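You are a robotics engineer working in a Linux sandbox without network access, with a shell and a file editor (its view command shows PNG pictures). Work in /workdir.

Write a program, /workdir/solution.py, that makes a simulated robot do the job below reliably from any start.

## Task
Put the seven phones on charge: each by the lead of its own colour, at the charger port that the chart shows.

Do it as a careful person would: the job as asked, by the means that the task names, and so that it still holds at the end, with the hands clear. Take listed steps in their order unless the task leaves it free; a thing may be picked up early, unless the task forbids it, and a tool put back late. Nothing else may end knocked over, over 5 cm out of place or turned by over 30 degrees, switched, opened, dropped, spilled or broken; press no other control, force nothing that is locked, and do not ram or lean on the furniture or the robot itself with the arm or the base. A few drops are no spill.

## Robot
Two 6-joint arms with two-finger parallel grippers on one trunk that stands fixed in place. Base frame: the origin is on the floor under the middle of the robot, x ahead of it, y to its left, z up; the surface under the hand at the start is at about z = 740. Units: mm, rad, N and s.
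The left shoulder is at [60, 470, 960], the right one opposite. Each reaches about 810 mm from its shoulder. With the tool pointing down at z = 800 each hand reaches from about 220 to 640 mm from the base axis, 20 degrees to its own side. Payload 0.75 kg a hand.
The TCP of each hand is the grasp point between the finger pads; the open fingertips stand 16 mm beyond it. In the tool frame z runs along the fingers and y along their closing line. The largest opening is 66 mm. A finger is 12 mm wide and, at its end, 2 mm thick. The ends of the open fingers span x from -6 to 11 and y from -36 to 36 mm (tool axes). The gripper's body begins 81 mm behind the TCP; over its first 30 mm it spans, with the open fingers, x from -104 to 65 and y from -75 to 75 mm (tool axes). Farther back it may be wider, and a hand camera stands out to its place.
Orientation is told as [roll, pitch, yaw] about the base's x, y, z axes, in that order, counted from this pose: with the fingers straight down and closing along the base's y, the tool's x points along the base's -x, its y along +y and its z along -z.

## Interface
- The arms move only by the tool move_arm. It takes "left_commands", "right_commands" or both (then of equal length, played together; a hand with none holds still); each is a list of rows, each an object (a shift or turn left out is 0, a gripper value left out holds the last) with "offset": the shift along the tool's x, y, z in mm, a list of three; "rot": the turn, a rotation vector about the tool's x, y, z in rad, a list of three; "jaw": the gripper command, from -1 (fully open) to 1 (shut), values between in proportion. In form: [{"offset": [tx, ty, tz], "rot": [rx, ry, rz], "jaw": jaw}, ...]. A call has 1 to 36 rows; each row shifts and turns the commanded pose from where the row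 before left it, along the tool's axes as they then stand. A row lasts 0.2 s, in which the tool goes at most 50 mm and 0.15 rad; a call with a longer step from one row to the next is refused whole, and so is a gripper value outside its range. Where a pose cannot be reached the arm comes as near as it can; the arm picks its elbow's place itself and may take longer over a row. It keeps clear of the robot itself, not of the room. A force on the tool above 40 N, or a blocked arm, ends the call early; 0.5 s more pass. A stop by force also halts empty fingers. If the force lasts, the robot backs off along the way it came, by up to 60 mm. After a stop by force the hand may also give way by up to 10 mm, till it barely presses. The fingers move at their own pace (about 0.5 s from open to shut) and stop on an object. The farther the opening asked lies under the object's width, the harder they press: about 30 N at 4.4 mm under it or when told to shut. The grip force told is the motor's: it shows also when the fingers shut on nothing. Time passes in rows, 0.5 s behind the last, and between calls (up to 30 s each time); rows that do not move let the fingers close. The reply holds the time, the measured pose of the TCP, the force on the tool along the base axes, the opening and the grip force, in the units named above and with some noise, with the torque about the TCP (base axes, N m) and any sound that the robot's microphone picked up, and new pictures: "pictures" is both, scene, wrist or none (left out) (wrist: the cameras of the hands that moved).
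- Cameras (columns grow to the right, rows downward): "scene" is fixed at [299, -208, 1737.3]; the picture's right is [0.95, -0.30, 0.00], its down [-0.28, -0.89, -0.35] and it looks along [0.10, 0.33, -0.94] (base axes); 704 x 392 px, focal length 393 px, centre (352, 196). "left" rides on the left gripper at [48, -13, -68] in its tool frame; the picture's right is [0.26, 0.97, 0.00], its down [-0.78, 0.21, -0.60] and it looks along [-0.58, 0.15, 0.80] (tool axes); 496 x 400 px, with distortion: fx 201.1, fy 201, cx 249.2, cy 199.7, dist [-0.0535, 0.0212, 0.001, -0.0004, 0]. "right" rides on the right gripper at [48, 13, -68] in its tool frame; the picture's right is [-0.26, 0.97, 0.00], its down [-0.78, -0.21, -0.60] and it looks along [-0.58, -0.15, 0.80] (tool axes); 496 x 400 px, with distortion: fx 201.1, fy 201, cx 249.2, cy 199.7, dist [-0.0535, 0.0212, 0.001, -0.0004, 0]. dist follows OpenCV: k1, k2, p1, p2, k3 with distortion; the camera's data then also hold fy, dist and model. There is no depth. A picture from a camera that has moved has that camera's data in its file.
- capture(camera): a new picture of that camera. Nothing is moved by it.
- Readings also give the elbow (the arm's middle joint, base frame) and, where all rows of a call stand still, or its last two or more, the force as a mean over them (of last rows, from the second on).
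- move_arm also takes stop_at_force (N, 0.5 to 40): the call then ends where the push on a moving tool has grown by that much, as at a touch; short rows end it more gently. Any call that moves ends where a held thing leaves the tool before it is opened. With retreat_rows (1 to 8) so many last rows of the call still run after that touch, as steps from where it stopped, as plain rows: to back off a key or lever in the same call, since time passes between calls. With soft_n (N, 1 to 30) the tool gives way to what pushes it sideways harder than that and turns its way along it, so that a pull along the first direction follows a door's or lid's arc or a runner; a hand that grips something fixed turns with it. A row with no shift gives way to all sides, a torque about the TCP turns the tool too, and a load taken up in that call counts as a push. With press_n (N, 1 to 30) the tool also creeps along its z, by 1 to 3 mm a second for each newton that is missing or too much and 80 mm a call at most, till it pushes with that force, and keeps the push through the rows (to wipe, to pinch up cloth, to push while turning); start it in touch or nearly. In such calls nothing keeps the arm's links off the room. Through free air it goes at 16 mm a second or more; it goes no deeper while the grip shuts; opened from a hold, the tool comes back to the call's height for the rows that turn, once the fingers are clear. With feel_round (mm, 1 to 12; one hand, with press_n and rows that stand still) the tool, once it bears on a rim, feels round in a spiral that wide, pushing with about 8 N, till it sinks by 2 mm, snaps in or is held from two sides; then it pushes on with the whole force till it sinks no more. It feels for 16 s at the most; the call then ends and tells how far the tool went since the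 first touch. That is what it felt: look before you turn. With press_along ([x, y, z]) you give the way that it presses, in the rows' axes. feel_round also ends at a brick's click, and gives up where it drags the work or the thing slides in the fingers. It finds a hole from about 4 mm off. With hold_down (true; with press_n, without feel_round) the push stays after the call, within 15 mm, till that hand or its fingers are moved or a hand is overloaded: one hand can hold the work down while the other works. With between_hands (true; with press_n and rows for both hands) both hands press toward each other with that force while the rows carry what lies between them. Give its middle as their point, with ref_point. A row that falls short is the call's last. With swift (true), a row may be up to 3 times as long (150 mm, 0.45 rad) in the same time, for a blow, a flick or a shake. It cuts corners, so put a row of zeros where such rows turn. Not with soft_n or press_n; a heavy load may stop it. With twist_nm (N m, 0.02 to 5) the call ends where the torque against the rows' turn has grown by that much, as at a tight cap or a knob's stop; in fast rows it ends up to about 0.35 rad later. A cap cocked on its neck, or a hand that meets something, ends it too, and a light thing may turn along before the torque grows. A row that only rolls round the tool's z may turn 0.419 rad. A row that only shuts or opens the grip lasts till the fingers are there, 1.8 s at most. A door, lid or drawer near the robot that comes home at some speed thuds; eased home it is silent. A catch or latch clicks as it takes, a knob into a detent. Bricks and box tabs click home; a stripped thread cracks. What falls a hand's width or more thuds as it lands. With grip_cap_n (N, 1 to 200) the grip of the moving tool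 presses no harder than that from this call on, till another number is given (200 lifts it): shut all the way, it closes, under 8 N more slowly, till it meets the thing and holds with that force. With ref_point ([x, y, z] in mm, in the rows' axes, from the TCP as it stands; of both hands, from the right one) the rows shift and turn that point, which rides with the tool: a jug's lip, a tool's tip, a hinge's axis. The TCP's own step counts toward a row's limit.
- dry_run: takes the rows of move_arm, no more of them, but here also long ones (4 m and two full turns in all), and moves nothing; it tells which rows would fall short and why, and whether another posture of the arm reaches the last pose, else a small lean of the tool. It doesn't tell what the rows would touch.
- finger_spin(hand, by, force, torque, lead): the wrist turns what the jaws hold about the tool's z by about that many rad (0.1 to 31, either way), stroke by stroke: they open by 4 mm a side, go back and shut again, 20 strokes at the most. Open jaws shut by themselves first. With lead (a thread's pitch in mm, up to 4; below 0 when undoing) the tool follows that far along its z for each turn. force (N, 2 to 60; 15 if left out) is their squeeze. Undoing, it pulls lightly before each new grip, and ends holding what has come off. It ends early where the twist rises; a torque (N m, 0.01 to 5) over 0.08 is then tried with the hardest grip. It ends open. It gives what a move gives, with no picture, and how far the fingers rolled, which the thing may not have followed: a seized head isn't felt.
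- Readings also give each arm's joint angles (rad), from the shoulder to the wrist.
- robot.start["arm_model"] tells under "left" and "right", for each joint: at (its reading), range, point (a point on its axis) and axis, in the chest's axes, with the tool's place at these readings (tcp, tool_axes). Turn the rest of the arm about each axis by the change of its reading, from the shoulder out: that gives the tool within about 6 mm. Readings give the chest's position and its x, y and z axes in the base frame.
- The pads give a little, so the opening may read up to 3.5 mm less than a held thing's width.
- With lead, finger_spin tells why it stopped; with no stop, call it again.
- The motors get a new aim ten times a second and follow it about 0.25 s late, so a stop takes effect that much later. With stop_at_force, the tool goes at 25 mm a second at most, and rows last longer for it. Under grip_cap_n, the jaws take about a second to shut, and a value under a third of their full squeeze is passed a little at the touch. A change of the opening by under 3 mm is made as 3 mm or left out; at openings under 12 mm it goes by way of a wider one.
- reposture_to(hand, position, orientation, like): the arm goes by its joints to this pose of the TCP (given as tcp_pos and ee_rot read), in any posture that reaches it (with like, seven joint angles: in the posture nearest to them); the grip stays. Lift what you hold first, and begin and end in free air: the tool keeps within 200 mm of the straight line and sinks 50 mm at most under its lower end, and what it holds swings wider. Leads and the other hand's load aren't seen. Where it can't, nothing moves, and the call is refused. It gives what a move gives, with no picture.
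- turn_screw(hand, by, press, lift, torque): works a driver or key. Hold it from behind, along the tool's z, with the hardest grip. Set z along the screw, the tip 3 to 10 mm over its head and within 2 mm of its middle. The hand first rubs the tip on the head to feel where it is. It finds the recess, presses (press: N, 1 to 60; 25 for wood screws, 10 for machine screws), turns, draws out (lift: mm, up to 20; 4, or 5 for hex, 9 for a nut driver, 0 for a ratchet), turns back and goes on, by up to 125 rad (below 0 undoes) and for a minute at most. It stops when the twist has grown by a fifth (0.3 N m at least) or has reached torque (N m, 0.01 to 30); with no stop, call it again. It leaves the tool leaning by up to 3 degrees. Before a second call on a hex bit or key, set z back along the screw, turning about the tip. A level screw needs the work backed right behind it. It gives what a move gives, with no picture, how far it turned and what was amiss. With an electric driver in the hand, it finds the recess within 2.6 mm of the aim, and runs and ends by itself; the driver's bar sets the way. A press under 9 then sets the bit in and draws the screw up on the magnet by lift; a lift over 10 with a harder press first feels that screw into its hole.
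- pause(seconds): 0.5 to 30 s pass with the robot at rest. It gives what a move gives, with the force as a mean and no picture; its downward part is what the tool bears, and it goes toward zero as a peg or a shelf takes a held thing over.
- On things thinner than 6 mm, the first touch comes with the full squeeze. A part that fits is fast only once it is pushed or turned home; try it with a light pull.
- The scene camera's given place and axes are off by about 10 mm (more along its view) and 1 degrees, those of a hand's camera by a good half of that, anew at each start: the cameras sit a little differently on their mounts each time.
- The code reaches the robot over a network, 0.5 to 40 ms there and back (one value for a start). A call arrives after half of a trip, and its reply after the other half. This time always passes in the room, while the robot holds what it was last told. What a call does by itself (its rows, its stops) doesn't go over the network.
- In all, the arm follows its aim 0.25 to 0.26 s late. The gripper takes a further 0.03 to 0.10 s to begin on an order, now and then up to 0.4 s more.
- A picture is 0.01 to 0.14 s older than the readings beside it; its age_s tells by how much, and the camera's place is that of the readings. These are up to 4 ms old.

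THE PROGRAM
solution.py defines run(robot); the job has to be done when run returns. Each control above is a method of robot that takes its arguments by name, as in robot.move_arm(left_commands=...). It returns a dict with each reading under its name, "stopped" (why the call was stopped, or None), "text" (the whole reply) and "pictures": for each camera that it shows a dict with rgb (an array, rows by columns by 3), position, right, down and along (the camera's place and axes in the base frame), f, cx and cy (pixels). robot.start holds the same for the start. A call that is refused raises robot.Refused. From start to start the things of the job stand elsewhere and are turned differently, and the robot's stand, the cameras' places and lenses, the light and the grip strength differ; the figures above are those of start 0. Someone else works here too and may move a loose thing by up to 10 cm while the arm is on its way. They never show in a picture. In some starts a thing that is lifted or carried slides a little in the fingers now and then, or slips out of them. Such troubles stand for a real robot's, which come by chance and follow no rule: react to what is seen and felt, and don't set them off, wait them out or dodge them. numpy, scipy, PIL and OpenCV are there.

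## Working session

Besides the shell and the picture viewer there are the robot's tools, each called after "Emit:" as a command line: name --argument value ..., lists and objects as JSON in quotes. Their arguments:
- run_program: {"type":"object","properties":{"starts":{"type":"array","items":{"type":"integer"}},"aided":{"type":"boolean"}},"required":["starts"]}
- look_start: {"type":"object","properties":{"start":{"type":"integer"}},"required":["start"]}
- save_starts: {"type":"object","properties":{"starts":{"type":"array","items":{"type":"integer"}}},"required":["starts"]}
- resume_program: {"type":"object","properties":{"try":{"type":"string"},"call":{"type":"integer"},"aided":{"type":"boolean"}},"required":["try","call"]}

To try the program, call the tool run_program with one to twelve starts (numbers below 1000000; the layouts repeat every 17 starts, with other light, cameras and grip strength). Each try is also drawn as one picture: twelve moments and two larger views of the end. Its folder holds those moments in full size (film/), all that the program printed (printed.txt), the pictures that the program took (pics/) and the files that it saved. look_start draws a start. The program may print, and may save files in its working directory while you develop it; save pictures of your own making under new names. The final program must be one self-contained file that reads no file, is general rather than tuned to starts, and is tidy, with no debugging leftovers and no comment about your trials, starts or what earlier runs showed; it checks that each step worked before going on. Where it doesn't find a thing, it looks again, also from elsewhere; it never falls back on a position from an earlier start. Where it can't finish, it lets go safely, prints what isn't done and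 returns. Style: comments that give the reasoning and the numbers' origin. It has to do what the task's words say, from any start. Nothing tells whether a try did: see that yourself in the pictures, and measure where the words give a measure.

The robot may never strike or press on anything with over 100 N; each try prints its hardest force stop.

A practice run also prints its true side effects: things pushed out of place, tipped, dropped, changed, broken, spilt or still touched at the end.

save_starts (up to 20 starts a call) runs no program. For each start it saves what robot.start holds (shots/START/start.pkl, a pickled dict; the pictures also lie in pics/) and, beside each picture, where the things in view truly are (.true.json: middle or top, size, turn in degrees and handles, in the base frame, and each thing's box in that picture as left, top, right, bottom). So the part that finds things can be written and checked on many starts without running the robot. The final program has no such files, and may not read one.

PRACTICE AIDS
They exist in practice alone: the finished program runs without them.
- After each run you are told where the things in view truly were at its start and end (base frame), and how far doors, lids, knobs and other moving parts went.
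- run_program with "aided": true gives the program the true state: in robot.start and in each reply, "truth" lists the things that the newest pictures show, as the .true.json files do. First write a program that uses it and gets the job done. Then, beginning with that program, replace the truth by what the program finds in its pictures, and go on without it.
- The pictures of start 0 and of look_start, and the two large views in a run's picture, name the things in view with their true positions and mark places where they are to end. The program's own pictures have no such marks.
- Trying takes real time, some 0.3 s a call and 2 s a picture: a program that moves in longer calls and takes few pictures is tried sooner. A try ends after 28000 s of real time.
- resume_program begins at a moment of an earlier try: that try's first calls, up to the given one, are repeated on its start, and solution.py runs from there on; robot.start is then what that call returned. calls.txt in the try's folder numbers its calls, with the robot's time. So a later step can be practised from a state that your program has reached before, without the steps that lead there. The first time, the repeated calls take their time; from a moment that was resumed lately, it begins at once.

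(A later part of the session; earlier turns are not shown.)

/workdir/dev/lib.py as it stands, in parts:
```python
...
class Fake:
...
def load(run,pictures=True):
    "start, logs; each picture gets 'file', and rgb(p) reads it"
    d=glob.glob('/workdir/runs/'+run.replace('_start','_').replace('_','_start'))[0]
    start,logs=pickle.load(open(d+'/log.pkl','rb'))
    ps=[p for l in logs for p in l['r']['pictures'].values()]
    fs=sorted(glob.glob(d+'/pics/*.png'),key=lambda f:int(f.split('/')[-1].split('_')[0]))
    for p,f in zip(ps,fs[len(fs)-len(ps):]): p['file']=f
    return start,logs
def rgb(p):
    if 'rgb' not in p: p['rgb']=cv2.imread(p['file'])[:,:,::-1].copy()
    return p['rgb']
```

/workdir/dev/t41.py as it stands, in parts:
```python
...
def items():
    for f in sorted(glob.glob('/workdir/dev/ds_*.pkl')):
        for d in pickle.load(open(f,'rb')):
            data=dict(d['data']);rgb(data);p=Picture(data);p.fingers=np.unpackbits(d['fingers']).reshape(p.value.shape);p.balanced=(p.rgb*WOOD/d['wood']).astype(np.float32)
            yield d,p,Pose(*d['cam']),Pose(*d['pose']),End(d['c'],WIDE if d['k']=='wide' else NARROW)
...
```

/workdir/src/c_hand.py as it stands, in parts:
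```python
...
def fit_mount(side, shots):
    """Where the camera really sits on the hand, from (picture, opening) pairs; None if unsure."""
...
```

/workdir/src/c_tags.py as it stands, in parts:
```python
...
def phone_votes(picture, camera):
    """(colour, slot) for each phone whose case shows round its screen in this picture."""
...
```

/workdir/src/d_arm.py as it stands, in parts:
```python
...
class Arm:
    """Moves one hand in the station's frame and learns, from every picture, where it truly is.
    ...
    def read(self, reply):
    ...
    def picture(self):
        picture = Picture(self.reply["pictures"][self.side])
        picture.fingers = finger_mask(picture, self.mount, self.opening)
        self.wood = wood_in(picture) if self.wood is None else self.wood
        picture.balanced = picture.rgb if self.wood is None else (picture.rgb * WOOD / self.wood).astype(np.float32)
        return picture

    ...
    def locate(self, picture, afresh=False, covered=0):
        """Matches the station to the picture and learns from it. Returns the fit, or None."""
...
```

```bash
cd /workdir; cat src/c_plugs.py; cat src/e_hold.py
```

```text
# ---------------------------------------------------------------- colours and plugs

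# The leads' colours in a picture that is balanced so that the table's wood reads WOOD.
WOOD = np.array([200.0, 165.0, 110.0])
COLOURS = {"red": (200, 64, 60), "white": (237, 237, 237), "green": (76, 156, 88), "yellow": (226, 192, 62),
           "blue": (68, 108, 195), "purple": (135, 88, 174), "orange": (228, 116, 58)}
CLIPPED = 248  # grain takes a channel that is at its limit of 255 down to this


def tint(rgb):
    """Place on the colour wheel, the same in light and shade."""
    r, g, b = np.moveaxis(np.asarray(rgb, np.float32), -1, 0)
    return np.stack([r - g, (r + g - 2 * b) / 3 ** 0.5], -1) / (r + g + b + 10)[..., None]


def wood_in(picture):
    """The table's colour in this picture, or None if little of it shows."""
    r, g, b = picture.rgb.reshape(-1, 3).T
    wood = (r > 0.98 * g) & (r < 1.45 * g) & (g > 1.2 * b) & (g < 2 * b) & (b > 35)
    if wood.mean() < 0.1:
        return None
    # Overexposed, the wood has only its blue left to tell how bright it is.
    colour = np.median(picture.rgb.reshape(-1, 3)[wood], 0)
    return np.where(colour < CLIPPED, colour, WOOD * colour[2] / WOOD[2])


def unlikeness(picture, rgb, palest=0.72, deepest=1.5, brightest=1.1):
    """How far each pixel lies from a colour. Sheen pales that and shade deepens it, along a ray on the wheel."""
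    # A clipped channel may be as bright as this colour would have it, going by the other channels.
    mended, spoilt = picture.balanced.copy(), picture.value >= CLIPPED
    pixels, sound = mended[spoilt], picture.rgb[spoilt] < CLIPPED
    light = np.minimum((pixels * sound).sum(1) / (sound @ rgb + 1e-6), brightest)
    mended[spoilt] = np.maximum(pixels, ~sound * np.outer(light, rgb))
    here, ray = tint(mended), tint(rgb)
    depth = np.clip(here @ ray / (ray @ ray + 1e-6), palest, deepest)
    return np.hypot(here[..., 0] - depth * ray[0], here[..., 1] - depth * ray[1])


def likeness(picture, colour):
    """From -1 to 1: how surely each pixel has this colour."""
    if not picture.likeness:
        distances = {name: unlikeness(picture, rgb) for name, rgb in COLOURS.items()}
        distances["wood"] = unlikeness(picture, WOOD, 0.85, 1.2, 1.4)
        for name, rgb in COLOURS.items():
            margin = np.min([far for rival, far in distances.items() if rival != name], 0) - distances[name]
            # Black things have any tint, and bare metal has that of white.
            lit = (picture.balanced.max(-1) / max(rgb) - (0.45 if name == "white" else 0.25)) / 0.1
            picture.likeness[name] = np.clip(np.minimum(margin / 0.05, lit), -1, 1).astype(np.float32)
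    return picture.likeness[colour]


def lead_likeness(picture, colour):
    """The same, less what only passes for this lead: bare tongues, and other leads' rims blurred into the wood."""
    like = likeness(picture, colour).copy()
    rims = {"orange": ["red"], "purple": ["blue"], "white": ["blue", "purple", "green"], "yellow": ["green"]}
    for other in rims.get(colour, []):
        like[cv2.dilate(likeness(picture, other), np.ones((5, 5))) > np.maximum(like - 0.9, -0.3)] = -1
    if colour == "white":
        _, labels, boxes, _ = cv2.connectedComponentsWithStats((like > 0).astype(np.uint8))
        like[(boxes[:, 2:4].max(1) < 18)[labels]] = -1
    return like


# A plug's frame: the origin is where the tongue leaves the body, x runs out along the tongue.
# The bodies are boxes with rounded edges; sizes in mm as measured in pictures.
Plug = namedtuple("Plug", "name length width height tongue tip_width tip_height")
WIDE = Plug("wide", 27.3, 16.4, 8.75, 9.0, 12.0, 2.7)
NARROW = Plug("narrow", 25.5, 12.7, 8.0, 6.5, 8.3, 0.7)
BARE = Plug("bare", 0.0, 4.0, 4.0, 0.0, 0.0, 0.0)  # a spot on the cord, for taking hold there
ROOT, TIP = 1, 2  # tags of the edges where the tongue comes into view and where it ends
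ROUNDING, SLEEVE, CORD = 1.15, 10.0, 390.0  # edge radius; lengths of the cord's sleeves and of the cord


def corners(low, high):
    return np.array([[x, y, z] for x in (low[0], high[0]) for y in (low[1], high[1]) for z in (low[2], high[2])], float)


def body_corners(plug, grown=0.0):
    half = np.array([0, plug.width / 2, plug.height / 2]) + grown
    return corners(-half - plug.length * X, half)


def plug_outline(plug, eye, without=None):
    """The outline as seen from `eye` (plug frame), less where the cord crosses it and less one tag."""
    edges, axes = Edges(), np.eye(3)
    half = np.array([plug.length, plug.width, plug.height]) / 2 - ROUNDING
    for a, b, c in ((0, 1, 2), (1, 2, 0), (2, 0, 1)):
        for s, t in ((1, 1), (1, -1), (-1, 1), (-1, -1)):
            core = s * half[b] * axes[b] + t * half[c] * axes[c] - plug.length / 2 * X
            view = (eye - core) * (1 - axes[a])
            lean = ROUNDING / max(np.linalg.norm(view), ROUNDING)
            for side in (1, -1):
                out = lean * unit(view) + side * np.sqrt(1 - lean ** 2) * np.cross(axes[a], unit(view))
                if out[b] * s > 0 and out[c] * t > 0:
                    middle, reach = core + ROUNDING * out, (half[a] - 0.3) * axes[a]
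                    edges.line(middle - reach, middle + reach, -out, int(2 * half[a]))
    tip, half = np.array([plug.tongue, 0, plug.tip_height / 2]), plug.tip_width / 2
    # Seen flatly from behind, the body hides the whole tongue.
    sight = tip + (eye - tip) * (plug.height / 2 - tip[2]) / max(eye[2] - tip[2], 1)
    if sight[0] > 0.7:
        edges.tags[(edges.points[:, 0] > -ROUNDING) & (abs(edges.points[:, 1] - sight[1]) < half)] = ROOT
        edges.line(tip - 0.9 * half * Y, tip + 0.9 * half * Y, -X, int(2 * half), tag=TIP)
    rays = unit(eye - edges.points)
    cord = np.outer(np.linspace(-plug.length - SLEEVE - 10, -plug.length - 1, 12), X)
    apart = np.linalg.norm(np.cross(cord[:, None] - edges.points, rays), axis=2).min(0)
    edges.rows = edges.rows[(apart > 4) & (edges.tags != without)]
    return edges


def fit_plug(picture, camera, colour, plug, guess, prior, reach=4.0, hidden=None):
    """Refines a plug's pose in the frame that `camera` is given in."""
    hidden = cv2.dilate(picture.fingers if hidden is None else hidden, np.ones((3, 3)), iterations=2)

    def eye(pose):
        return pose.inv() @ camera

    def usable(_camera, _edges, uv):
        return sample(hidden, uv) == 0

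    # The colour's likeness pulls in from afar; the picture's own edges are then more exact.
    like = 50 * cv2.GaussianBlur(likeness(picture, colour), (0, 0), 1)
    fits = []
    # A bright tongue passes for part of a white body, a dull one does not; both are tried.
    for vague, exact in ((TIP, None), (ROOT, None)) if colour == "white" else ((TIP, TIP),):
        pose = guess
        for image, reaches, without in ((like, (reach, reach), vague), (like, (3, 2), vague),
                                        (picture.balanced, (1.5, 1.5, 1.2), exact)):
            views = [(picture, image, plug_outline(plug, eye(pose).p, without), usable)]
            fit = fit_edges(views, guess, prior, reaches, pose, eye, faint=6.0, bloom=0.15)
            pose = fit.pose
        fits.append(fit)
    return max(fits, key=lambda fit: fit.share)


def overspill(picture, camera, colour, plug, pose):
    """Along what part of the outline the colour goes on outside it, as when one face passes for the body."""
    eye = pose.inv() @ camera
    uv, inward, _ = plug_outline(plug, eye.p).project(picture, eye)
    return (sample(likeness(picture, colour), uv - 3 * inward) > 0).mean()


class Sighting(namedtuple("Sighting", "score plug pose")):
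    @property
    def middle(self):
        return self.pose(-self.plug.length / 2 * X)


def match_body(patch, colour, slant):
    """Score and pose of a plug's middle in a top view of likeness, 1 px to the mm, about its centre."""
    plug = Plug("either", *(np.add(WIDE[1:], NARROW[1:]) / 2))
    matches = []
    for heading in np.arange(0, 360, 10) * DEG:
        pose = Pose(turn(heading * Z)) @ Pose(p=plug.length / 2 * X)

        def shape(points):
            flat = pose(points)[:, :2] - points[:, 2:] * slant
            hull = cv2.convexHull(np.round(8 * (flat[:, ::-1] + 45)).astype(np.int32))
            return cv2.fillConvexPoly(np.zeros((91, 91), np.uint8), hull, 1, shift=3) > 0

        body, rim = shape(body_corners(plug, -1.0)), shape(body_corners(plug, 3.0))
        # The cord tells the back from the front.
        cord = shape(corners([-plug.length - SLEEVE - 5, -1, -1], [-plug.length, 1, 1])) & ~body
        rim &= ~shape(body_corners(plug, 1.0)) & ~shape(corners([-plug.length - SLEEVE, -4, -3], [0, 4, 3]))
        if colour == "white":
            rim &= ~shape(corners([0, -6, -2], [plug.tongue, 6, 2]))
        kernel = 0.45 * body / body.sum() - 0.4 * rim / rim.sum() + 0.15 * cord / max(cord.sum(), 1)
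        score = cv2.matchTemplate(patch, kernel.astype(np.float32), cv2.TM_CCORR)
        i, j = np.unravel_index(np.argmax(score), score.shape)
        matches.append((float(score[i, j]), Pose(pose.R, [i - 15, j - 15, 0])))
    return max(matches, key=lambda match: match[0])


def table_view(picture, camera, points, steep):
    """Pixels of points on the table, and which of them show, at an elevation whose sine is over `steep`."""
    uv = picture.pixels(camera.inv()(points))
    rays = camera.p - points
    return uv, (picture.inside(uv) & (sample(picture.fingers, uv) == 0) & (unit(rays)[..., 2] > steep)
                & (np.linalg.norm(rays, axis=-1) < 380) & ~on_station(camera.p, points))


def shows(picture, camera, colour, plug, pose):
    """Whether the plug's colour fills most of what should show of its top."""
    top = np.mgrid[2 - plug.length:-2:10j, -4:4:5j, 3:4].reshape(3, -1).T
    uv = picture.pixels(camera.inv()(pose(top)))
    uv = uv[picture.inside(uv) & (sample(picture.fingers, uv) == 0)]
    return len(uv) > 0 and (sample(likeness(picture, colour), uv) > 0).mean() > 0.4


def spot_plugs(picture, camera, colour, kinds, around, level, covered):
    """Plugs of this colour within 170 mm of `around`, best first, on the table or the charger's top."""
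    low = around - 170
    x, y = np.mgrid[:340, :340]
    ground = np.stack([x + low[0], y + low[1], np.full(x.shape, level + 4.0)], -1)
    # Flatter than 20 degrees, or from afar, a plug is too few pixels to judge.
    uv, seen = table_view(picture, camera, ground, steep=0.33)
    seen &= sample(covered, uv) == 0
    if level:
        seen &= (ground[..., 0] > -25) & (abs(ground[..., 1]) < CHARGER_HALF + 15)
    like = np.pad(sample(likeness(picture, colour), uv) * seen, 70)
    # Cords are 4 mm thick and vanish under this opening; bodies do not.
    lumps = cv2.morphologyEx((like > 0).astype(np.uint8), cv2.MORPH_OPEN, cv2.getStructuringElement(2, (9, 9)))
    sightings = []
    for _ in range(8):
        if not lumps.any():
            break
        i, j = np.unravel_index(np.argmax(cv2.blur(lumps.astype(np.float32), (15, 15)) * lumps), lumps.shape)
        middle = np.array([low[0] + i - 70, low[1] + j - 70, level + 4.0])
        ray = camera.p - middle
        score, match = match_body(like[i - 60:i + 61, j - 60:j + 61], colour, ray[:2] / ray[2])
        cv2.circle(lumps, (int(j), int(i)), 12, 0, -1)
        cv2.circle(lumps, (int(j + match.p[1]), int(i + match.p[0])), 20, 0, -1)
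        if score > 0.55:
            # Colour bleeds too much to tell the two kinds apart; their edges do it.
            fits = {plug: fit_plug(picture, camera, colour, plug, match.shifted(middle) @ Pose(p=plug.length / 2 * X),
                                   spread(3, 3, 1, 3 * DEG, 3 * DEG, 10 * DEG)) for plug in kinds}
            plug = max(fits, key=lambda kind: fits[kind].share)
            sightings.append(Sighting((score + fits[plug].share) / 2, plug, fits[plug].pose))
    # One body also matches, less well, when it is taken the wrong way round or half off.
    sightings.sort(key=lambda sighting: -sighting.score)
    return [one for k, one in enumerate(sightings) if one.score > 0.55
            and all(np.linalg.norm(one.middle - better.middle) > 14 for better in sightings[:k])]


def trace_cord(picture, camera, colour, start, headings):
    """The way of a cord over the table, in 5 mm steps, from a point on it for as far as it shows.

    A beam search keeps the smooth ways that stay on the cord's colour; so it goes straight on at crossings.
    """
    # A step on the cord gains 1, one on bare wood loses 0.7, and one where it may be hidden loses little.
    hidden = picture.fingers | (np.max([likeness(picture, other) for other in COLOURS], 0) > 0)
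    gains = np.clip(lead_likeness(picture, colour) + 0.3, np.where(hidden, -0.1, -0.7), 1).astype(np.float32)
    gains[[0, -1]] = gains[:, [0, -1]] = -0.1
    start = camera.p + (start - camera.p) * (camera.p[2] - 2) / (camera.p[2] - start[2])
    bends = np.arange(-24, 25, 8) * DEG
    paths, scores = np.tile(start, (len(headings), 1, 1)), np.zeros(len(headings))
    best = 0, paths[0]
    for _ in range(int(CORD / 5)):
        parent = np.repeat(np.arange(len(paths)), len(bends))
        headings = (headings[:, None] + bends).ravel()
        heads = paths[parent, -1] + 5 * np.c_[np.cos(headings), np.sin(headings), 0 * headings]
        walked = (np.linalg.norm(paths[parent] - heads[:, None], axis=2) < 4).any(1)
        gain = np.where(walked, -0.5, sample(gains, picture.pixels(camera.inv()(heads))))
        scores = scores[parent] + gain - 2 * np.resize(bends, len(heads)) ** 2
        ranked = np.argsort(-scores)
        _, firsts = np.unique(np.c_[heads[:, :2] / 2, headings / 0.2][ranked].round(), axis=0, return_index=True)
        keep = ranked[np.sort(firsts)[:300]]
        paths = np.concatenate([paths[parent[keep]], heads[keep, None]], 1)
        headings, scores = headings[keep], scores[keep]
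        if scores[0] > best[0]:
            best = scores[0], paths[0]
    return best[1]


# ---------------------------------------------------------------- one plug in one hand

FINGERTIP = np.array([[-0.4, 0, 16], [9.3, 0, 16]])  # its front and rear corner, tool frame
CARRY_Z = 78.0  # just clear of the phones: the higher a plug goes, the more it tugs at other leads
ROAM_Z = 85.0  # for empty fingertips: over the phones and the cords that hang from them
GAP = 5.5  # from finger to plug before the grip: twice the hand's error, yet little room for a cord

End = namedtuple("End", "colour plug")
# The fingers lean forward by `lean` and meet the lead `back` mm behind the plug's shoulder.
Grip = namedtuple("Grip", "arm lean back")


def hand_at(plug, pose, grip):
    """The hand that grips a plug in this pose, with the fingertips as low as its underside."""
    hand = aim([0, 0, 0], grip.lean, pose.heading)
    tips, spot = hand(FINGERTIP), pose(-grip.back * X)
    under = pose(-min(grip.back, plug.length) * X)[2] - plug.height / 2
    # Heights from one picture are up to 3 mm off, so a plug that seems so near a top lies on it.
    top = CHARGER_TOP if spot[0] > 0 and under > CHARGER_TOP - 5 else 0
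    return hand.shifted(np.r_[spot[:2] - tips.mean(0)[:2], max(under - 3, top) - tips[:, 2].min()])


def hand_points(opening):
    """Points on the outside of the fingers, the camera and the gripper's body (tool frame)."""
    up = np.arange(0, 84, 4.0)[:, None]
    finger = np.vstack([[x, opening / 2 + 2.1, 16] + up * [slope, 0.44, -1]
                        for x, slope in ((-0.4, -0.37), (4.5, -0.08), (9.3, 0.2))])
    return np.vstack([finger, finger * [1, -1, 1], np.mgrid[35:66:10, -36:37:12, -56:-55].reshape(3, -1).T,
                      np.mgrid[-104:66:13, -75:76:15, -81:-80].reshape(3, -1).T])


def clearance(points, columns):
    """How far the points stay from upright columns, each given as its x range, y range and top."""
    x, y, z = points.T[..., None]
    near, far, right, left, top = np.transpose(columns)
    return np.max([near - x, x - far, right - y, y - left, z - top], 0).min()


class Hold:
    """A plug between the fingers; `inside` is its pose in the hand's frame."""

    def __init__(self, end, grip, pose):
        self.end, self.grip, self.inside = end, grip, grip.arm.hand.inv() @ pose
        self.arm, self.plug = grip.arm, end.plug
        self.snaps = np.inf  # how many had been heard when this plug came to its mouth
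        self.square()

    def square(self):
        """The fingers centre and square a plug, and leave the rest of its pose as it was."""
        square = aim([0, 0, 0], self.grip.lean).inv()
        self.inside = square.moved(self.inside.minus(square) * [1, 0, 1, 0, 1, 0])

    @property
    def home(self):
        """A plug snaps audibly as it latches; neither its depth nor the force tells that as surely."""
        return self.arm.snaps > self.snaps

    @property
    def lie(self):
        """How the plug lies between the fingers, by their opening; None if that fits no side of it."""
        # The pads give by about half a millimetre. Corner to corner a plug is 1.5 mm wider than flat;
        # a cord caught beside it adds more than two, and the other kind of plug differs by four.
        width = self.arm.opening + 0.6
        if -1.3 < width - self.plug.width < 2:
            return "flat" if width < self.plug.width + 0.7 else "on edge"
        return "on its side" if abs(width + 0.5 - self.plug.height) < 1 else None

    @property
    def askew(self):
        return self.plug is not BARE and self.lie in ("on edge", "on its side")

    @property
    def tip(self):
        return (self.arm.hand @ self.inside)(self.plug.tongue * X)

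    def hand_for(self, tip):
        """The hand pose that holds the plug level and straight with its tip at this point."""
        return Pose(p=tip - self.plug.tongue * X) @ self.inside.inv()

    def check(self):
        if self.lie not in ("flat", "on edge"):
            raise Trouble(f"the fingers are {self.arm.opening} mm apart, which is not the plug's width")

    def lift(self, columns, height=CARRY_Z):
        """Draws the plug back from whatever is over it, and raises it."""
        pose, half = self.arm.hand @ self.inside, self.plug.width / 2
        body = pose(np.mgrid[-self.plug.length:self.plug.tongue:8j, -half:half:3j, 0:1].reshape(3, -1).T)
        back = next((b for b in range(0, 60, 5) if clearance(body - b * X, columns) > 3), 60)
        if back:
            self.arm.nudge(-back * X + Z)
        self.arm.nudge(max(height - pose.p[2], 0) * Z, pace=15)

    def lay_down(self, pose, height, roll):
        hand = hand_at(self.plug, pose, self.grip)
        self.arm.travel(hand.shifted(height * Z))
        if roll:
            rolled = pose @ Pose(turn(roll * X)) @ pose.inv() @ hand
            rolled = rolled.shifted((5 - rolled(hand_points(self.plug.width + 2 * GAP))[:, 2].min()) * Z)
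            if self.arm.ease(rolled) > 0 and abs(self.arm.needs(rolled) - self.arm.q).max() < 1.2:
                hand = rolled
        self.arm.go(hand.shifted(10 * Z))
        self.arm.nudge((hand.p[2] + 2 - self.arm.hand.p[2]) * Z)

    def measure(self):
        """Finds the plug between the fingers, and the hand before the station, in the last picture."""
        arm = self.arm
        self.check()
        picture = arm.picture()
        near = finger_mask(picture, arm.mount, arm.opening, [np.sign(arm.mount.p[1])])
        # The fingers leave it free only to slide and pivot in their own plane, unless a twisted cord
        # had rolled it and they have caught it corner to corner, which is 25 degrees off flat.
        rolls, play = ((-25, 0, 25), 7) if self.askew else ((0,), 1)
        if not self.askew:
            self.square()  # a push may have set it flat
        prior = spread(3, 0.3, 3, play * DEG, 5 * DEG, play * DEG)
        fit = fit_plug(picture, arm.mount, *self.end, self.inside, prior, hidden=near)
        if fit.share < (0.95 if self.askew else 0.75):
            slips = [self.inside @ Pose(turn(np.array([roll, pitch, 0]) * DEG), (shift - self.grip.back) * X)
                     @ Pose(p=self.grip.back * X) for roll in rolls for pitch in (-15, 0, 15) for shift in (-4, 4)]
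            # Seen end on, a plug's outline fits almost anywhere, so a large pivot has to fit clearly better.
            fit = max([fit] + [fit_plug(picture, arm.mount, *self.end, slip, prior, 8, near) for slip in slips],
                      key=lambda f: f.share - overspill(picture, arm.mount, *self.end, f.pose)
                      - 0.3 * abs((self.inside.inv() @ f.pose).minus(Pose())[4]))
        note('  measure', fit.share, len(fit.seated), (self.inside.inv() @ fit.pose).minus(Pose()) * SC, arm.opening)  #dev
        snap(picture, arm.mount, self.plug, fit.pose)  #dev
        if fit.share < 0.6:
            raise Trouble("the plug cannot be made out between the fingers")
        self.inside = fit.pose
        if self.inside.inv()(FINGERTIP)[:, 0].max() > -2:
            raise Trouble("the fingers are too far forward for the plug to go home")
        c = arm.hand  #dev
        fit = arm.locate(picture, covered=picture.cover([(arm.mount.inv() @ self.inside)(body_corners(self.plug, 1))]))
        note('  locate', fit and (fit.share, len(fit.seated), arm.hand.minus(c) * SC))  #dev

    def line_up(self, mouth):
        """Brings the tip up to the mouth, until it touches or is 3 mm in."""
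        arm = self.arm
        arm.go(self.hand_for(mouth - 19 * X), pace=10, look=True)
        self.measure()
        # While all joints keep turning one way their friction stays the same, so small
        # corrections are followed; once one reverses, the hand sticks for millimetres.
        for gap in (14, 10, 7, 5, 3.5, 2.5):
            arm.nudge((mouth - gap * X - self.tip) * [1, 0.6, 0.6])
            note('  gap', gap, self.tip - mouth, arm.force)  #dev
        # The force reading is mostly friction, so the touch shows as the hand falling behind.
        lag = 0.0
        while lag < 2.0 and self.tip[0] < mouth[0] + 3:
            before = self.tip[0]
            arm.nudge(X + (mouth - self.tip) * [0, 0.6, 0.6])
            lag = max(0.0, lag + 1 - (self.tip[0] - before))
            note('  feel', lag, self.tip - mouth, arm.force)  #dev

    def push(self, mouth, jab):
        """Pushes straight in, ever harder, until the plug latches or is seen to miss; then relaxes."""
        arm, touch, free, tongue = self.arm, self.tip, self.arm.command, self.plug.tongue
        force, aside, missed, bottomed = 0.0, np.zeros(3), False, False
        while force < 38 and not (bottomed or missed):
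            # The latch takes a millimetre early, where the plug can still swing; one more step ends that.
            bottomed, near_stop = self.home, np.linalg.norm(arm.force) > 33
            if bottomed and near_stop:
                break
            # Friction can bring the reading to the robot's 40 N stop before the push is enough.
            # That stop acts a quarter second late, so one larger step still takes effect.
            force += jab if near_stop else 4 if bottomed else 2
            # Pivoting between the pads, the plug would buckle sideways unless the hand is held to its line.
            aside = 0.8 * aside + 0.6 * (touch - self.tip) * [0, 1, 1]
            pushing = free.shifted(arm.in_base(aside + (self.tip - touch) * X))
            try:
                arm.finish(arm.rows_to(pushing.moved(arm.give(self.inside(tongue * X), force * X)), 20, 1))
            except Trouble:
                missed = True
            note('  push', force, self.tip - mouth, arm.force, self.home, missed)  #dev
            depth = self.tip[0] - mouth[0]
            missed |= abs(self.tip - touch)[1:].max() > 3 or depth > tongue + 4.5 or force >= 18 and depth < 0.5
        arm.finish(arm.rows_to(free.shifted(arm.in_base((self.tip - touch - 2) * X)), 10))
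        note('  relaxed', self.tip - mouth, arm.force, self.home)  #dev

    def insert(self, mouth, detour):
        """detour: how far aside to come down, because a cord hangs over the mouth."""
        arm = self.arm
        # Coming down close to the station keeps the cords of other leads behind the plug.
        arm.travel(self.hand_for((mouth - 38 * X + detour * Y) * [1, 1, 0] + CARRY_Z * Z))
        if detour:
            arm.go(self.hand_for(mouth - 30 * X + detour * Y + 5 * Z))
        # From any higher, a narrow plug would show against its phone's rim, which has the same colour.
        above = 0 if self.plug is NARROW else 5 if detour else 12
        arm.go(self.hand_for(mouth - 33 * X + above * Z), look=True)
        self.snaps = arm.snaps
        # The mouth's chamfer catches about a millimetre, so that is the step of the search.
        for k, aside in enumerate((0 * Z, Z, -Z, 2 * Z, 1.2 * Y, -1.2 * Y, -2 * Z)):
            self.measure()
            self.line_up(mouth + aside)
            self.push(mouth + aside, min(8 + 4 * k, 16))
            if self.home:
                return
            note('  MISSED')  #dev
            arm.nudge((mouth[0] - 33 - self.tip[0]) * X, look=True)
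        raise Trouble("the plug does not go in")
```

```bash
cd /workdir; cat dev/devbase.py; grep -n -A14 BUG runs/030_start127/notes.txt | head -40; grep -n -A10 BUG runs/030_start23/notes.txt | head -30; ls runs | tail -15; cat dev/n.sh
```

```text
import pickle, time, os, sys, gzip
np.set_printoptions(suppress=True, linewidth=200, precision=2, legacy='1.25')
SC=np.r_[1,1,1,57.3,57.3,57.3]
RESUME=None;CAP=1000;OVERVIEW=False;DBG=[];LOG=[];SNAPS=[];NOTE=[];CALL=[0]
class Spy:
    """records every call"""
    def __init__(s,robot): s.robot=robot;s.start=robot.start;s.Refused=robot.Refused;s.n=0
    def __getattr__(s,name):
        f=getattr(s.robot,name)
        def g(**k):
            r=f(**k);s.n+=1;CALL[0]=s.n
            LOG.append(dict(n=s.n,name=name,args=k,r=dict(r,pictures={c:{a:b for a,b in p.items() if a!='rgb'} for c,p in r['pictures'].items()})));return r
        return g
def fmt(x):
    if isinstance(x,(float,np.floating)): return '%.2f'%x
    if isinstance(x,tuple): return '('+' '.join(fmt(y) for y in x)+')'
    return str(x)
def note(*a):
    with open('notes.txt','a') as f: f.write('#%d '%CALL[0]+' '.join(fmt(x) for x in a)+'\n')
def show(pic,cam,items,sc=3,box=None):
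    im=cv2.resize(pic.rgb[:,:,::-1],None,fx=sc,fy=sc,interpolation=cv2.INTER_CUBIC).clip(0,255).astype(np.uint8)
    for plug,pose in items:
        e=plug_outline(plug,(pose.inv()@cam).p);uv=pic.pixels(cam.inv()(pose(e.points)))
        for u in uv[::2]: cv2.circle(im,(int((u[0]+.5)*sc),int((u[1]+.5)*sc)),1,(255,255,0) if plug is WIDE else (255,0,255),-1)
        u=pic.pixels(cam.inv()(pose([plug.tongue,0,0])));cv2.circle(im,(int((u[0]+.5)*sc),int((u[1]+.5)*sc)),1,(0,0,255),-1)
    if box:
        u=pic.pixels(cam.inv()(items[0][1]([-8,0,0])));im=cv2.getRectSubPix(im,(box*sc,box*sc),(float(u[0]*sc),float(u[1]*sc)))
    return im[::-1,::-1].copy()
def snap(pic,cam,plug,pose):
    os.makedirs('snaps',exist_ok=True);im=show(pic,cam,[(plug,pose)],3,100);cv2.putText(im,str(CALL[0]),(3,14),0,.5,(255,255,255),1)
    SNAPS.append(0);cv2.imwrite('snaps/%04d_%d.png'%(CALL[0],len(SNAPS)),im)
def save_job(job,name=None):
    k=lambda e:(e.colour,e.plug.name)
    pickle.dump(dict(arms={a.side:dict(state=a.state,doubt=a.doubt,wood=a.wood,mount=(a.mount.R,a.mount.p),command=(a.command.R,a.command.p)) for a in job.arms},
      parked=[a.side for a in job.parked],seen={k(e):(v.R,v.p) for e,v in job.seen.items()},seated=[k(e) for e in job.seated],unlatched=[k(e) for e in job.unlatched],popped={k(e):v for e,v in job.redone.items()},drags={k(e):v for e,v in job.drags.items()},
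      mouths={k(e):v for e,v in job.mouths.items()},current=job.current,latched=sum(a.snaps-a.pops for a in job.arms),leads={c:(10*v).astype(np.uint8) for c,v in job.leads.items()}),gzip.open(name or 'job%d.pkl'%CALL[0],'wb',1))
def load_job(job,name):
    d=pickle.load((gzip.open if open(name,'rb').read(2)==b'\x1f\x8b' else open)(name,'rb'));E=lambda k:End(k[0],{'wide':WIDE,'narrow':NARROW}[k[1]])
    for a in job.arms:
        v=d['arms'][a.side];a.state=v['state'];a.doubt=v['doubt'];a.wood=v['wood'];a.mount=Pose(*v['mount']);a.command=Pose(*v['command'])
    job.parked={a for a in job.arms if a.side in d['parked']}
    job.seen={E(k):Pose(*v) for k,v in d['seen'].items()};job.seated={E(k) for k in d['seated']};job.unlatched={E(k) for k in d.get('unlatched',())}
    for a in job.arms: a.snaps=a.pops=0
    job.arms[0].snaps=d.get('latched',len(job.seated))
    job.redone=Counter({E(k):v for k,v in d.get('popped',{}).items()});job.drags=Counter({E(k):v for k,v in d.get('drags',{}).items()})
    job.mouths={E(k):v for k,v in d['mouths'].items()};job.current=d.get('current');job.leads={c:np.where(v==3,.1,v/10).astype(np.float32) for c,v in d.get('leads',job.leads).items()}
def dump(start=None):
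    pickle.dump((start,LOG),open('log.pkl','wb'))
def tru(r,name):
    for t in r.get('truth') or []:
        if t['name']==name: return t['centre'],t['yaw'],t['tilt']
def extra(r):
    return [l for l in r['text'].split('\n') if not l.startswith(('left','right','chest','clock'))]
PORTS=dict(red=2,white=1,green=5,yellow=3,blue=4,purple=7,orange=6);SLOTS=dict(zip('red white green yellow blue purple orange'.split(),range(7)))
def ortho(pic,cam,z=4.0,sc=1.5,box=(110,-290,330,-330)):
    x,y=np.meshgrid(np.arange(box[0],box[1],-1/sc),np.arange(box[2],box[3],-1/sc),indexing='ij')
    uv=pic.pixels(cam.inv()(np.stack([x,y,np.full_like(x,z)],-1)))
    ok=pic.inside(uv)&(sample(pic.fingers,uv)==0)
    return (sample(pic.rgb,uv)*ok[...,None])[:,:,::-1].clip(0,255).astype(np.uint8)
def overview(job,y=0,label=''):
    if not OVERVIEW: return
    arm,pic=job.overlook(np.array([-150.,y,0]),300)
    im=ortho(pic,arm.camera);cv2.putText(im,'%d %s'%(CALL[0],label),(3,20),0,.7,(255,255,255),2)
    os.makedirs('over',exist_ok=True);cv2.imwrite('over/%04d.png'%CALL[0],im)
MOS={}
def mosaic(arm,p,first,last):
    x,y=np.meshgrid(np.arange(110,-290,-1.),np.arange(450,-450,-1.),indexing='ij');P=np.stack([x,y,np.full_like(x,3)],-1)
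    if first: MOS.update(im=np.zeros(x.shape+(3,),np.float32),best=np.zeros(x.shape))
    uv=p.pixels(arm.camera.inv()(P));ok=p.inside(uv)&(sample(p.fingers,uv)==0)
    q=ok/np.linalg.norm(P-arm.camera.p,axis=-1);m=q>MOS['best'];MOS['im'][m]=sample(p.balanced,uv)[m];MOS['best'][m]=q[m]
    if last:
        im=MOS['im'][:,:,::-1].clip(0,255).astype(np.uint8).copy();cv2.putText(im,str(CALL[0]),(3,390),0,.8,(255,255,255),2)
        os.makedirs('mos',exist_ok=True);cv2.imwrite('mos/%04d.png'%CALL[0],im)
def traced(pic,cam,way):
    im=ortho(pic,cam,2).copy();cv2.putText(im,'%d trace'%CALL[0],(3,20),0,.7,(255,255,255),2)
    for q in way: cv2.circle(im,(int((330-q[1])*1.5),int((110-q[0])*1.5)),1,(0,0,0),-1)
    os.makedirs('over',exist_ok=True);cv2.imwrite('over/%04d.png'%CALL[0],im)
33:#34 BUG Traceback (most recent call last):
34-  File "solution.py", line 2106, in run
35-    job.prepare()
36-    ~~~~~~~~~~~^^
37-  File "solution.py", line 1909, in prepare
38-    self.read_chart()
39-    ~~~~~~~~~~~~~~~^^
40-  File "solution.py", line 1343, in read_chart
41-    raise Trouble("the chart or the phones' colours cannot be read")
42-<run_path>.Trouble: the chart or the phones' colours cannot be read
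43-
42:#56 BUG Traceback (most recent call last):
43-  File "solution.py", line 2109, in run
44-    T = {c: trace_lead(job, c) for c in COLOURS}
45-            ~~~~~~~~~~^^^^^^^^
46-  File "solution.py", line 2044, in trace_lead
47-    mid = np.mean([self.seen[e](-110 * X) for e in ends], 0) * [1, 1, 0]
48-                   ~~~~~~~~~^^^
49-KeyError: End(colour='orange', plug=Plug(name='narrow', length=25.5, width=12.7, height=8.0, tongue=6.5, tip_width=8.3, tip_height=0.7))
50-
027_start32
027_start38
027_start47
027_start49
027_start64
030_start1
030_start127
030_start13
030_start137
030_start15
030_start2
030_start23
030_start4
030_start5
030_start9
#!/bin/bash
# dev/n.sh run_start from:to ...
r=$(ls -d /workdir/runs/${1/_/_start} | head -1); shift
for a in "$@"; do awk -v a=${a%:*} -v b=${a#*:} '{n=substr($1,2)+0} n>=a&&n<=b' $r/notes.txt | grep -v " gap \| down " | cut -c1-${W:-125}; echo; done
```

```bash
cd /workdir; cat runs/030_start127/notes.txt | head -34 | cut -c1-220; cat src/c_tags.py; ls runs/030_start127/pics | head -40; cat dev/pics.py; cat dev/lib.py
```

```text
#3 mount right [ 2.54  0.27  1.33 -0.07 -0.01 -0.25]
#5   cal (0.89 436 [ 0.53  0.53  0.01 -0.05  0.25 -0.04])
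#6   cal (0.92 326 [-0.07  0.35 -0.12  0.07  0.02  0.14])
#7   cal (0.94 128 [ 0.33  0.26  0.22  0.1   0.06 -0.06])
#8   cal (0.87 311 [ 0.36  0.14  0.21 -0.03  0.08 -0.  ])
#9   cal (0.85 190 [-0.44  0.13  0.2  -0.01  0.1   0.04])
#10 [512.06  87.64 740.11  -0.3    0.06  -0.11  -0.08  -0.66   0.01   1.85  -0.2   -0.09  -0.07  -0.03  -0.07   0.02  -0.1    0.03   0.08  -0.     0.02   0.01]
#13 mount left [ 0.7   0.63 -0.14 -0.49  0.05 -0.22]
#14 NO LOCK left
#16   cal (0.59 324 [-1.06  0.38 -1.31  0.12 -0.6   0.26])
#17   cal (0.57 249 [ 0.26  0.37 -0.16 -0.12 -0.24  0.15])
#18   cal None
#19   cal (0.68 267 [-0.59  0.01 -0.49  0.13 -0.05  0.03])
#20   cal (0.80 225 [ 0.39  0.08  0.    0.05 -0.03  0.14])
#21 [518.67  98.94 739.48   0.79   0.07   0.27  -0.23  -2.8   -1.09   2.42  -0.03   0.08  -0.04  -0.09  -0.22  -0.03   0.04  -0.01  -0.01   0.01   0.     0.02]
#21 chart {'red': 2, 'white': 1, 'green': 5, 'yellow': 3, 'blue': 4, 'purple': 7, 'orange': 6} None 34 32
#22   cal (0.56 346 [ 0.02 -0.1  -0.58 -0.04 -0.13  0.01])
#22 chart {'red': 2, 'white': 1, 'green': 5, 'yellow': 3, 'blue': 4, 'purple': 7, 'orange': 6} None 39 35
#23   cal None
#23 chart {'red': 2, 'white': 1, 'green': 5, 'yellow': 3, 'blue': 4, 'purple': 7, 'orange': 6} None 39 35
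#25   cal (0.91 442 [0.16 0.09 0.02 0.04 0.03 0.06])
#25 chart {'red': 2, 'white': 1, 'green': 5, 'yellow': 3, 'blue': 4, 'purple': 7, 'orange': 6} None 42 38
#27   cal None
#27 chart {'red': 2, 'white': 1, 'green': 5, 'yellow': 3, 'blue': 4, 'purple': 7, 'orange': 6} None 42 38
#29   cal (0.91 273 [-0.06 -0.16 -0.31 -0.04  0.   -0.03])
#29 chart {'red': 2, 'white': 1, 'green': 5, 'yellow': 3, 'blue': 4, 'purple': 7, 'orange': 6} None 43 39
#31   cal (0.56 313 [-0.02 -0.07  0.09 -0.06 -0.09 -0.05])
#31 chart {'red': 2, 'white': 1, 'green': 5, 'yellow': 3, 'blue': 4, 'purple': 7, 'orange': 6} None 47 40
#31 chart {'red': 2, 'white': 1, 'green': 5, 'yellow': 3, 'blue': 4, 'purple': 7, 'orange': 6} None 47 40
#32   cal None
#32 chart {'red': 2, 'white': 1, 'green': 5, 'yellow': 3, 'blue': 4, 'purple': 7, 'orange': 6} None 47 40
#34   cal (0.91 374 [-0.03 -0.02 -0.11  0.05  0.01  0.08])
#34 BUG Traceback (most recent call last):
  File "solution.py", line 2106, in run


# ---------------------------------------------------------------- the chart and the phones' colours

def chart_votes(picture, camera):
    """(colour, port number) for each column of the chart that can be read in this picture."""
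    # The chart leans back by 30 degrees from the rack's rear edge; it is flattened at 2 mm a pixel.
    up, y = np.meshgrid(np.arange(300, -60, -2.0), np.arange(400, -400, -2.0), indexing="ij")
    uv = picture.pixels(camera.inv()(np.stack([220 + up * np.sin(30 * DEG), y, 60 + up * np.cos(30 * DEG)], -1)))
    clear = picture.inside(uv) & (sample(picture.fingers, uv) == 0)
    flat = sample(picture.value, uv)
    # A column is a light numeral 41 mm tall on a dark card and, 85 mm below it, a phone 39 by 67 mm.
    whole = cv2.erode(clear.astype(np.uint8), np.ones((72, 24)), anchor=(12, 12), borderValue=0)
    contrast = cv2.blur(flat ** 2, (21, 21)) - cv2.blur(flat, (21, 21)) ** 2 > 400
    scores = numeral_scores(flat, [size * np.eye(2) for size in (0.82, 0.9, 0.98)], 12, 9)
    rival = cv2.dilate(np.max(list(scores.values()), 0), np.ones((15, 15)))
    for number, score in scores.items():
        i, j = np.unravel_index(np.argmax(score * whole * contrast), score.shape)
        if whole[i, j] and score[i, j] > 0.75 and score[i, j] == rival[i, j]:
            icon = uv[i + 24:i + 60, j - 11:j + 12]
            shares = {colour: (sample(likeness(picture, colour), icon) > 0).mean() for colour in COLOURS}
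            # A coloured frame fills a third of this box; white paper shows round all of them.
            shares["white"] = 0.1 if shares["white"] > 0.3 else 0
            colour = max(shares, key=shares.get)
            if shares[colour] >= 0.1:
                yield colour, number


def phone_votes(picture, camera):
    """(colour, slot) for each phone whose case shows round its screen in this picture."""
    rim = np.array([[51.3, y, PHONE_TOP] for y in range(-20, 21, 8)]
                   + [[x, y, PHONE_TOP] for x in range(62, 110, 8) for y in (-33.5, 33.5)])
    for slot in range(len(COLOURS)):
        uv = picture.pixels(camera.inv()(rim + socket_place(slot) * Y))
        shown = picture.inside(uv) & (sample(picture.fingers, uv) == 0)
        for colour in COLOURS:
            if (shown & (sample(likeness(picture, colour), uv) > 0)).sum() > len(rim) / 2:
                yield colour, slot


def settle(votes):
    """Each colour's number, if the votes give every colour its own beyond doubt; else None."""
    result = {}
    for colour in COLOURS:
        own = Counter(number for name, number in votes if name == colour)
        if not own or 3 * max(own.values()) <= 2 * own.total():
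            return None
        result[colour] = max(own, key=own.get)
    return result if len(set(result.values())) == len(COLOURS) else None
000_left.json
000_left.png
000_right.json
000_right.png
000_scene.json
000_scene.png
002_right.json
002_right.png
003_right.json
003_right.png
005_right.json
005_right.png
006_right.json
006_right.png
008_right.json
008_right.png
009_right.json
009_right.png
010_right.json
010_right.png
012_right.json
012_right.png
016_left.json
016_left.png
017_left.json
017_left.png
018_left.json
018_left.png
020_left.json
020_left.png
021_left.json
021_left.png
022_left.json
022_left.png
024_left.json
024_left.png
025_left.json
025_left.png
027_left.json
027_left.png
exec(open('/workdir/dev/lib.py').read())
# run cols scale calls...
cols=int(sys.argv[2]);sc=float(sys.argv[3]);_,logs=load(sys.argv[1]);ims=[]
for n in map(int,sys.argv[4:]):
    l=[l for l in logs if l['n']<=n and l['r']['pictures']][-1]
    for k,p in l['r']['pictures'].items():
        im=rgb(p)[:,:,::-1]
        if k!='scene': im=im[::-1,::-1]
        im=cv2.resize(im,(int(496*sc),int(400*sc)),interpolation=cv2.INTER_CUBIC);cv2.putText(im,str(l['n']),(3,16),0,.6,(0,255,255),1);ims.append(im)
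grid(ims,cols,'/workdir/v/a.png')
import pickle,glob,time,sys
exec(''.join(open(f).read() for f in sorted(glob.glob('/workdir/src/[a-y]_*.py'))))
exec(open('/workdir/dev/devbase.py').read())
def told(r,s): return Pose(Rotation.from_euler('xyz',r[s+'_ee_rot']).as_matrix()@DOWN,r[s+'_tcp_pos'])
def replay(logs,start,s,cmd=None):
    "yields log entry, commanded pose"
    cmd=cmd or told(start,s)
    for l in logs:
        for row in l['args'].get(s+'_commands',[]): cmd=cmd@Pose(turn(np.round(row.get('rot',[0,0,0]),3)),np.round(row.get('offset',[0,0,0]),1))
        if s+'_commands' in l['args']:
            if l['r']['stopped']: cmd=told(l['r'],s)
            yield l,cmd
class Fake:
    class Refused(Exception): pass
    def __init__(s,start): s.start=start;s.n=0
    def reposture_to(s,**k): raise s.Refused()
def grid(ims,cols,out='v/a.png'):
    ims=list(ims)
    while len(ims)%cols: ims.append(np.zeros_like(ims[0]))
    cv2.imwrite(out,np.vstack([np.hstack(ims[i:i+cols]) for i in range(0,len(ims),cols)]))
def note(*a): print(*[fmt(x) for x in a])
def views(run,upto=9999):
    "replays the calibration of a Job run; yields (call, arm, picture, log entry)"
    start,logs=load(run)
    arms={s:Arm(Fake(start),s) for s in('left','right')};sh={s:[] for s in arms}
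    for l in logs:
        if l['n']>upto: break
        for s,a in arms.items():
            if s+'_commands' not in l['args']: continue
            a.read(l['r'])
            if s not in l['r']['pictures']: continue
            rgb(l['r']['pictures'][s]);p=a.picture();sh[s].append((p,a.opening))
            if len(sh[s])==2: a.mount=fit_mount(s,sh[s])
            if len(sh[s])>2: a.locate(p,len(sh[s])==3);yield l['n'],a,p,l

def load(run,pictures=True):
    "start, logs; each picture gets 'file', and rgb(p) reads it"
    d=glob.glob('/workdir/runs/'+run.replace('_start','_').replace('_','_start'))[0]
    start,logs=pickle.load(open(d+'/log.pkl','rb'))
    ps=[p for l in logs for p in l['r']['pictures'].values()]
    fs=sorted(glob.glob(d+'/pics/*.png'),key=lambda f:int(f.split('/')[-1].split('_')[0]))
    for p,f in zip(ps,fs[len(fs)-len(ps):]): p['file']=f
    return start,logs
def rgb(p):
    if 'rgb' not in p: p['rgb']=cv2.imread(p['file'])[:,:,::-1].copy()
    return p['rgb']
```

```bash
cd /workdir; cat > dev/t60.py <<'E'
exec(open('/workdir/dev/lib.py').read())
start,logs=load(sys.argv[1])
arms={s:Arm(Fake(start),s) for s in('left','right')};sh={s:[] for s in arms};ok={s:False for s in arms}
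for l in logs:
    if l['n']>int(sys.argv[2]): break
    for s,a in arms.items():
        if s+'_commands' not in l['args']: continue
        a.read(l['r'])
        if s not in l['r']['pictures']: continue
        rgb(l['r']['pictures'][s]);p=a.picture();sh[s].append((p,a.opening))
        if len(sh[s])==2: a.mount=fit_mount(s,sh[s])
        if len(sh[s])>2:
            f=a.locate(p,not ok[s]);ok[s]|=bool(f)
            print(l['n'],s,f and (round(f.share,2),len(f.seated)),a.wood,list(phone_votes(p,a.camera)) if f else '')
E
python dev/t60.py 030_127 34; python dev/pics.py 030_127 3 1 4 6 15 16 18 20
```

```text
4 right (0.86, 461) [181. 150.  99.] [('white', 1), ('green', 2), ('yellow', 3), ('blue', 4), ('purple', 5), ('orange', 6)]
5 right (0.89, 436) [181. 150.  99.] [('green', 2), ('yellow', 3), ('blue', 4), ('purple', 5), ('orange', 6)]
6 right (0.92, 326) [181. 150.  99.] [('purple', 5), ('orange', 6)]
7 right (0.94, 128) [181. 150.  99.] [('blue', 4), ('purple', 5), ('orange', 6)]
8 right (0.87, 311) [181. 150.  99.] [('purple', 5), ('orange', 6)]
9 right (0.85, 190) [181. 150.  99.] [('blue', 4), ('purple', 5)]
14 left None [330.91 273.   182.  ] 
15 left (0.65, 335) [330.91 273.   182.  ] [('white', 1), ('green', 2), ('blue', 4), ('purple', 5)]
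16 left (0.59, 324) [330.91 273.   182.  ] [('green', 2), ('blue', 4)]
17 left (0.57, 249) [330.91 273.   182.  ] [('white', 1), ('green', 2)]
18 left None [330.91 273.   182.  ] 
19 left (0.68, 267) [330.91 273.   182.  ] [('white', 1), ('green', 2)]
20 left (0.8, 225) [330.91 273.   182.  ] [('white', 1), ('green', 2)]
22 left (0.56, 346) [330.91 273.   182.  ] [('green', 2), ('yellow', 3), ('purple', 5)]
23 left None [330.91 273.   182.  ] 
25 right (0.91, 442) [181. 150.  99.] [('green', 2), ('blue', 4), ('purple', 5)]
27 left None [330.91 273.   182.  ] 
29 right (0.91, 273) [181. 150.  99.] [('orange', 6)]
31 left (0.56, 313) [330.91 273.   182.  ] [('green', 2)]
32 left None [330.91 273.   182.  ] 
34 right (0.91, 374) [181. 150.  99.] [('yellow', 3), ('purple', 5), ('orange', 6)]
```

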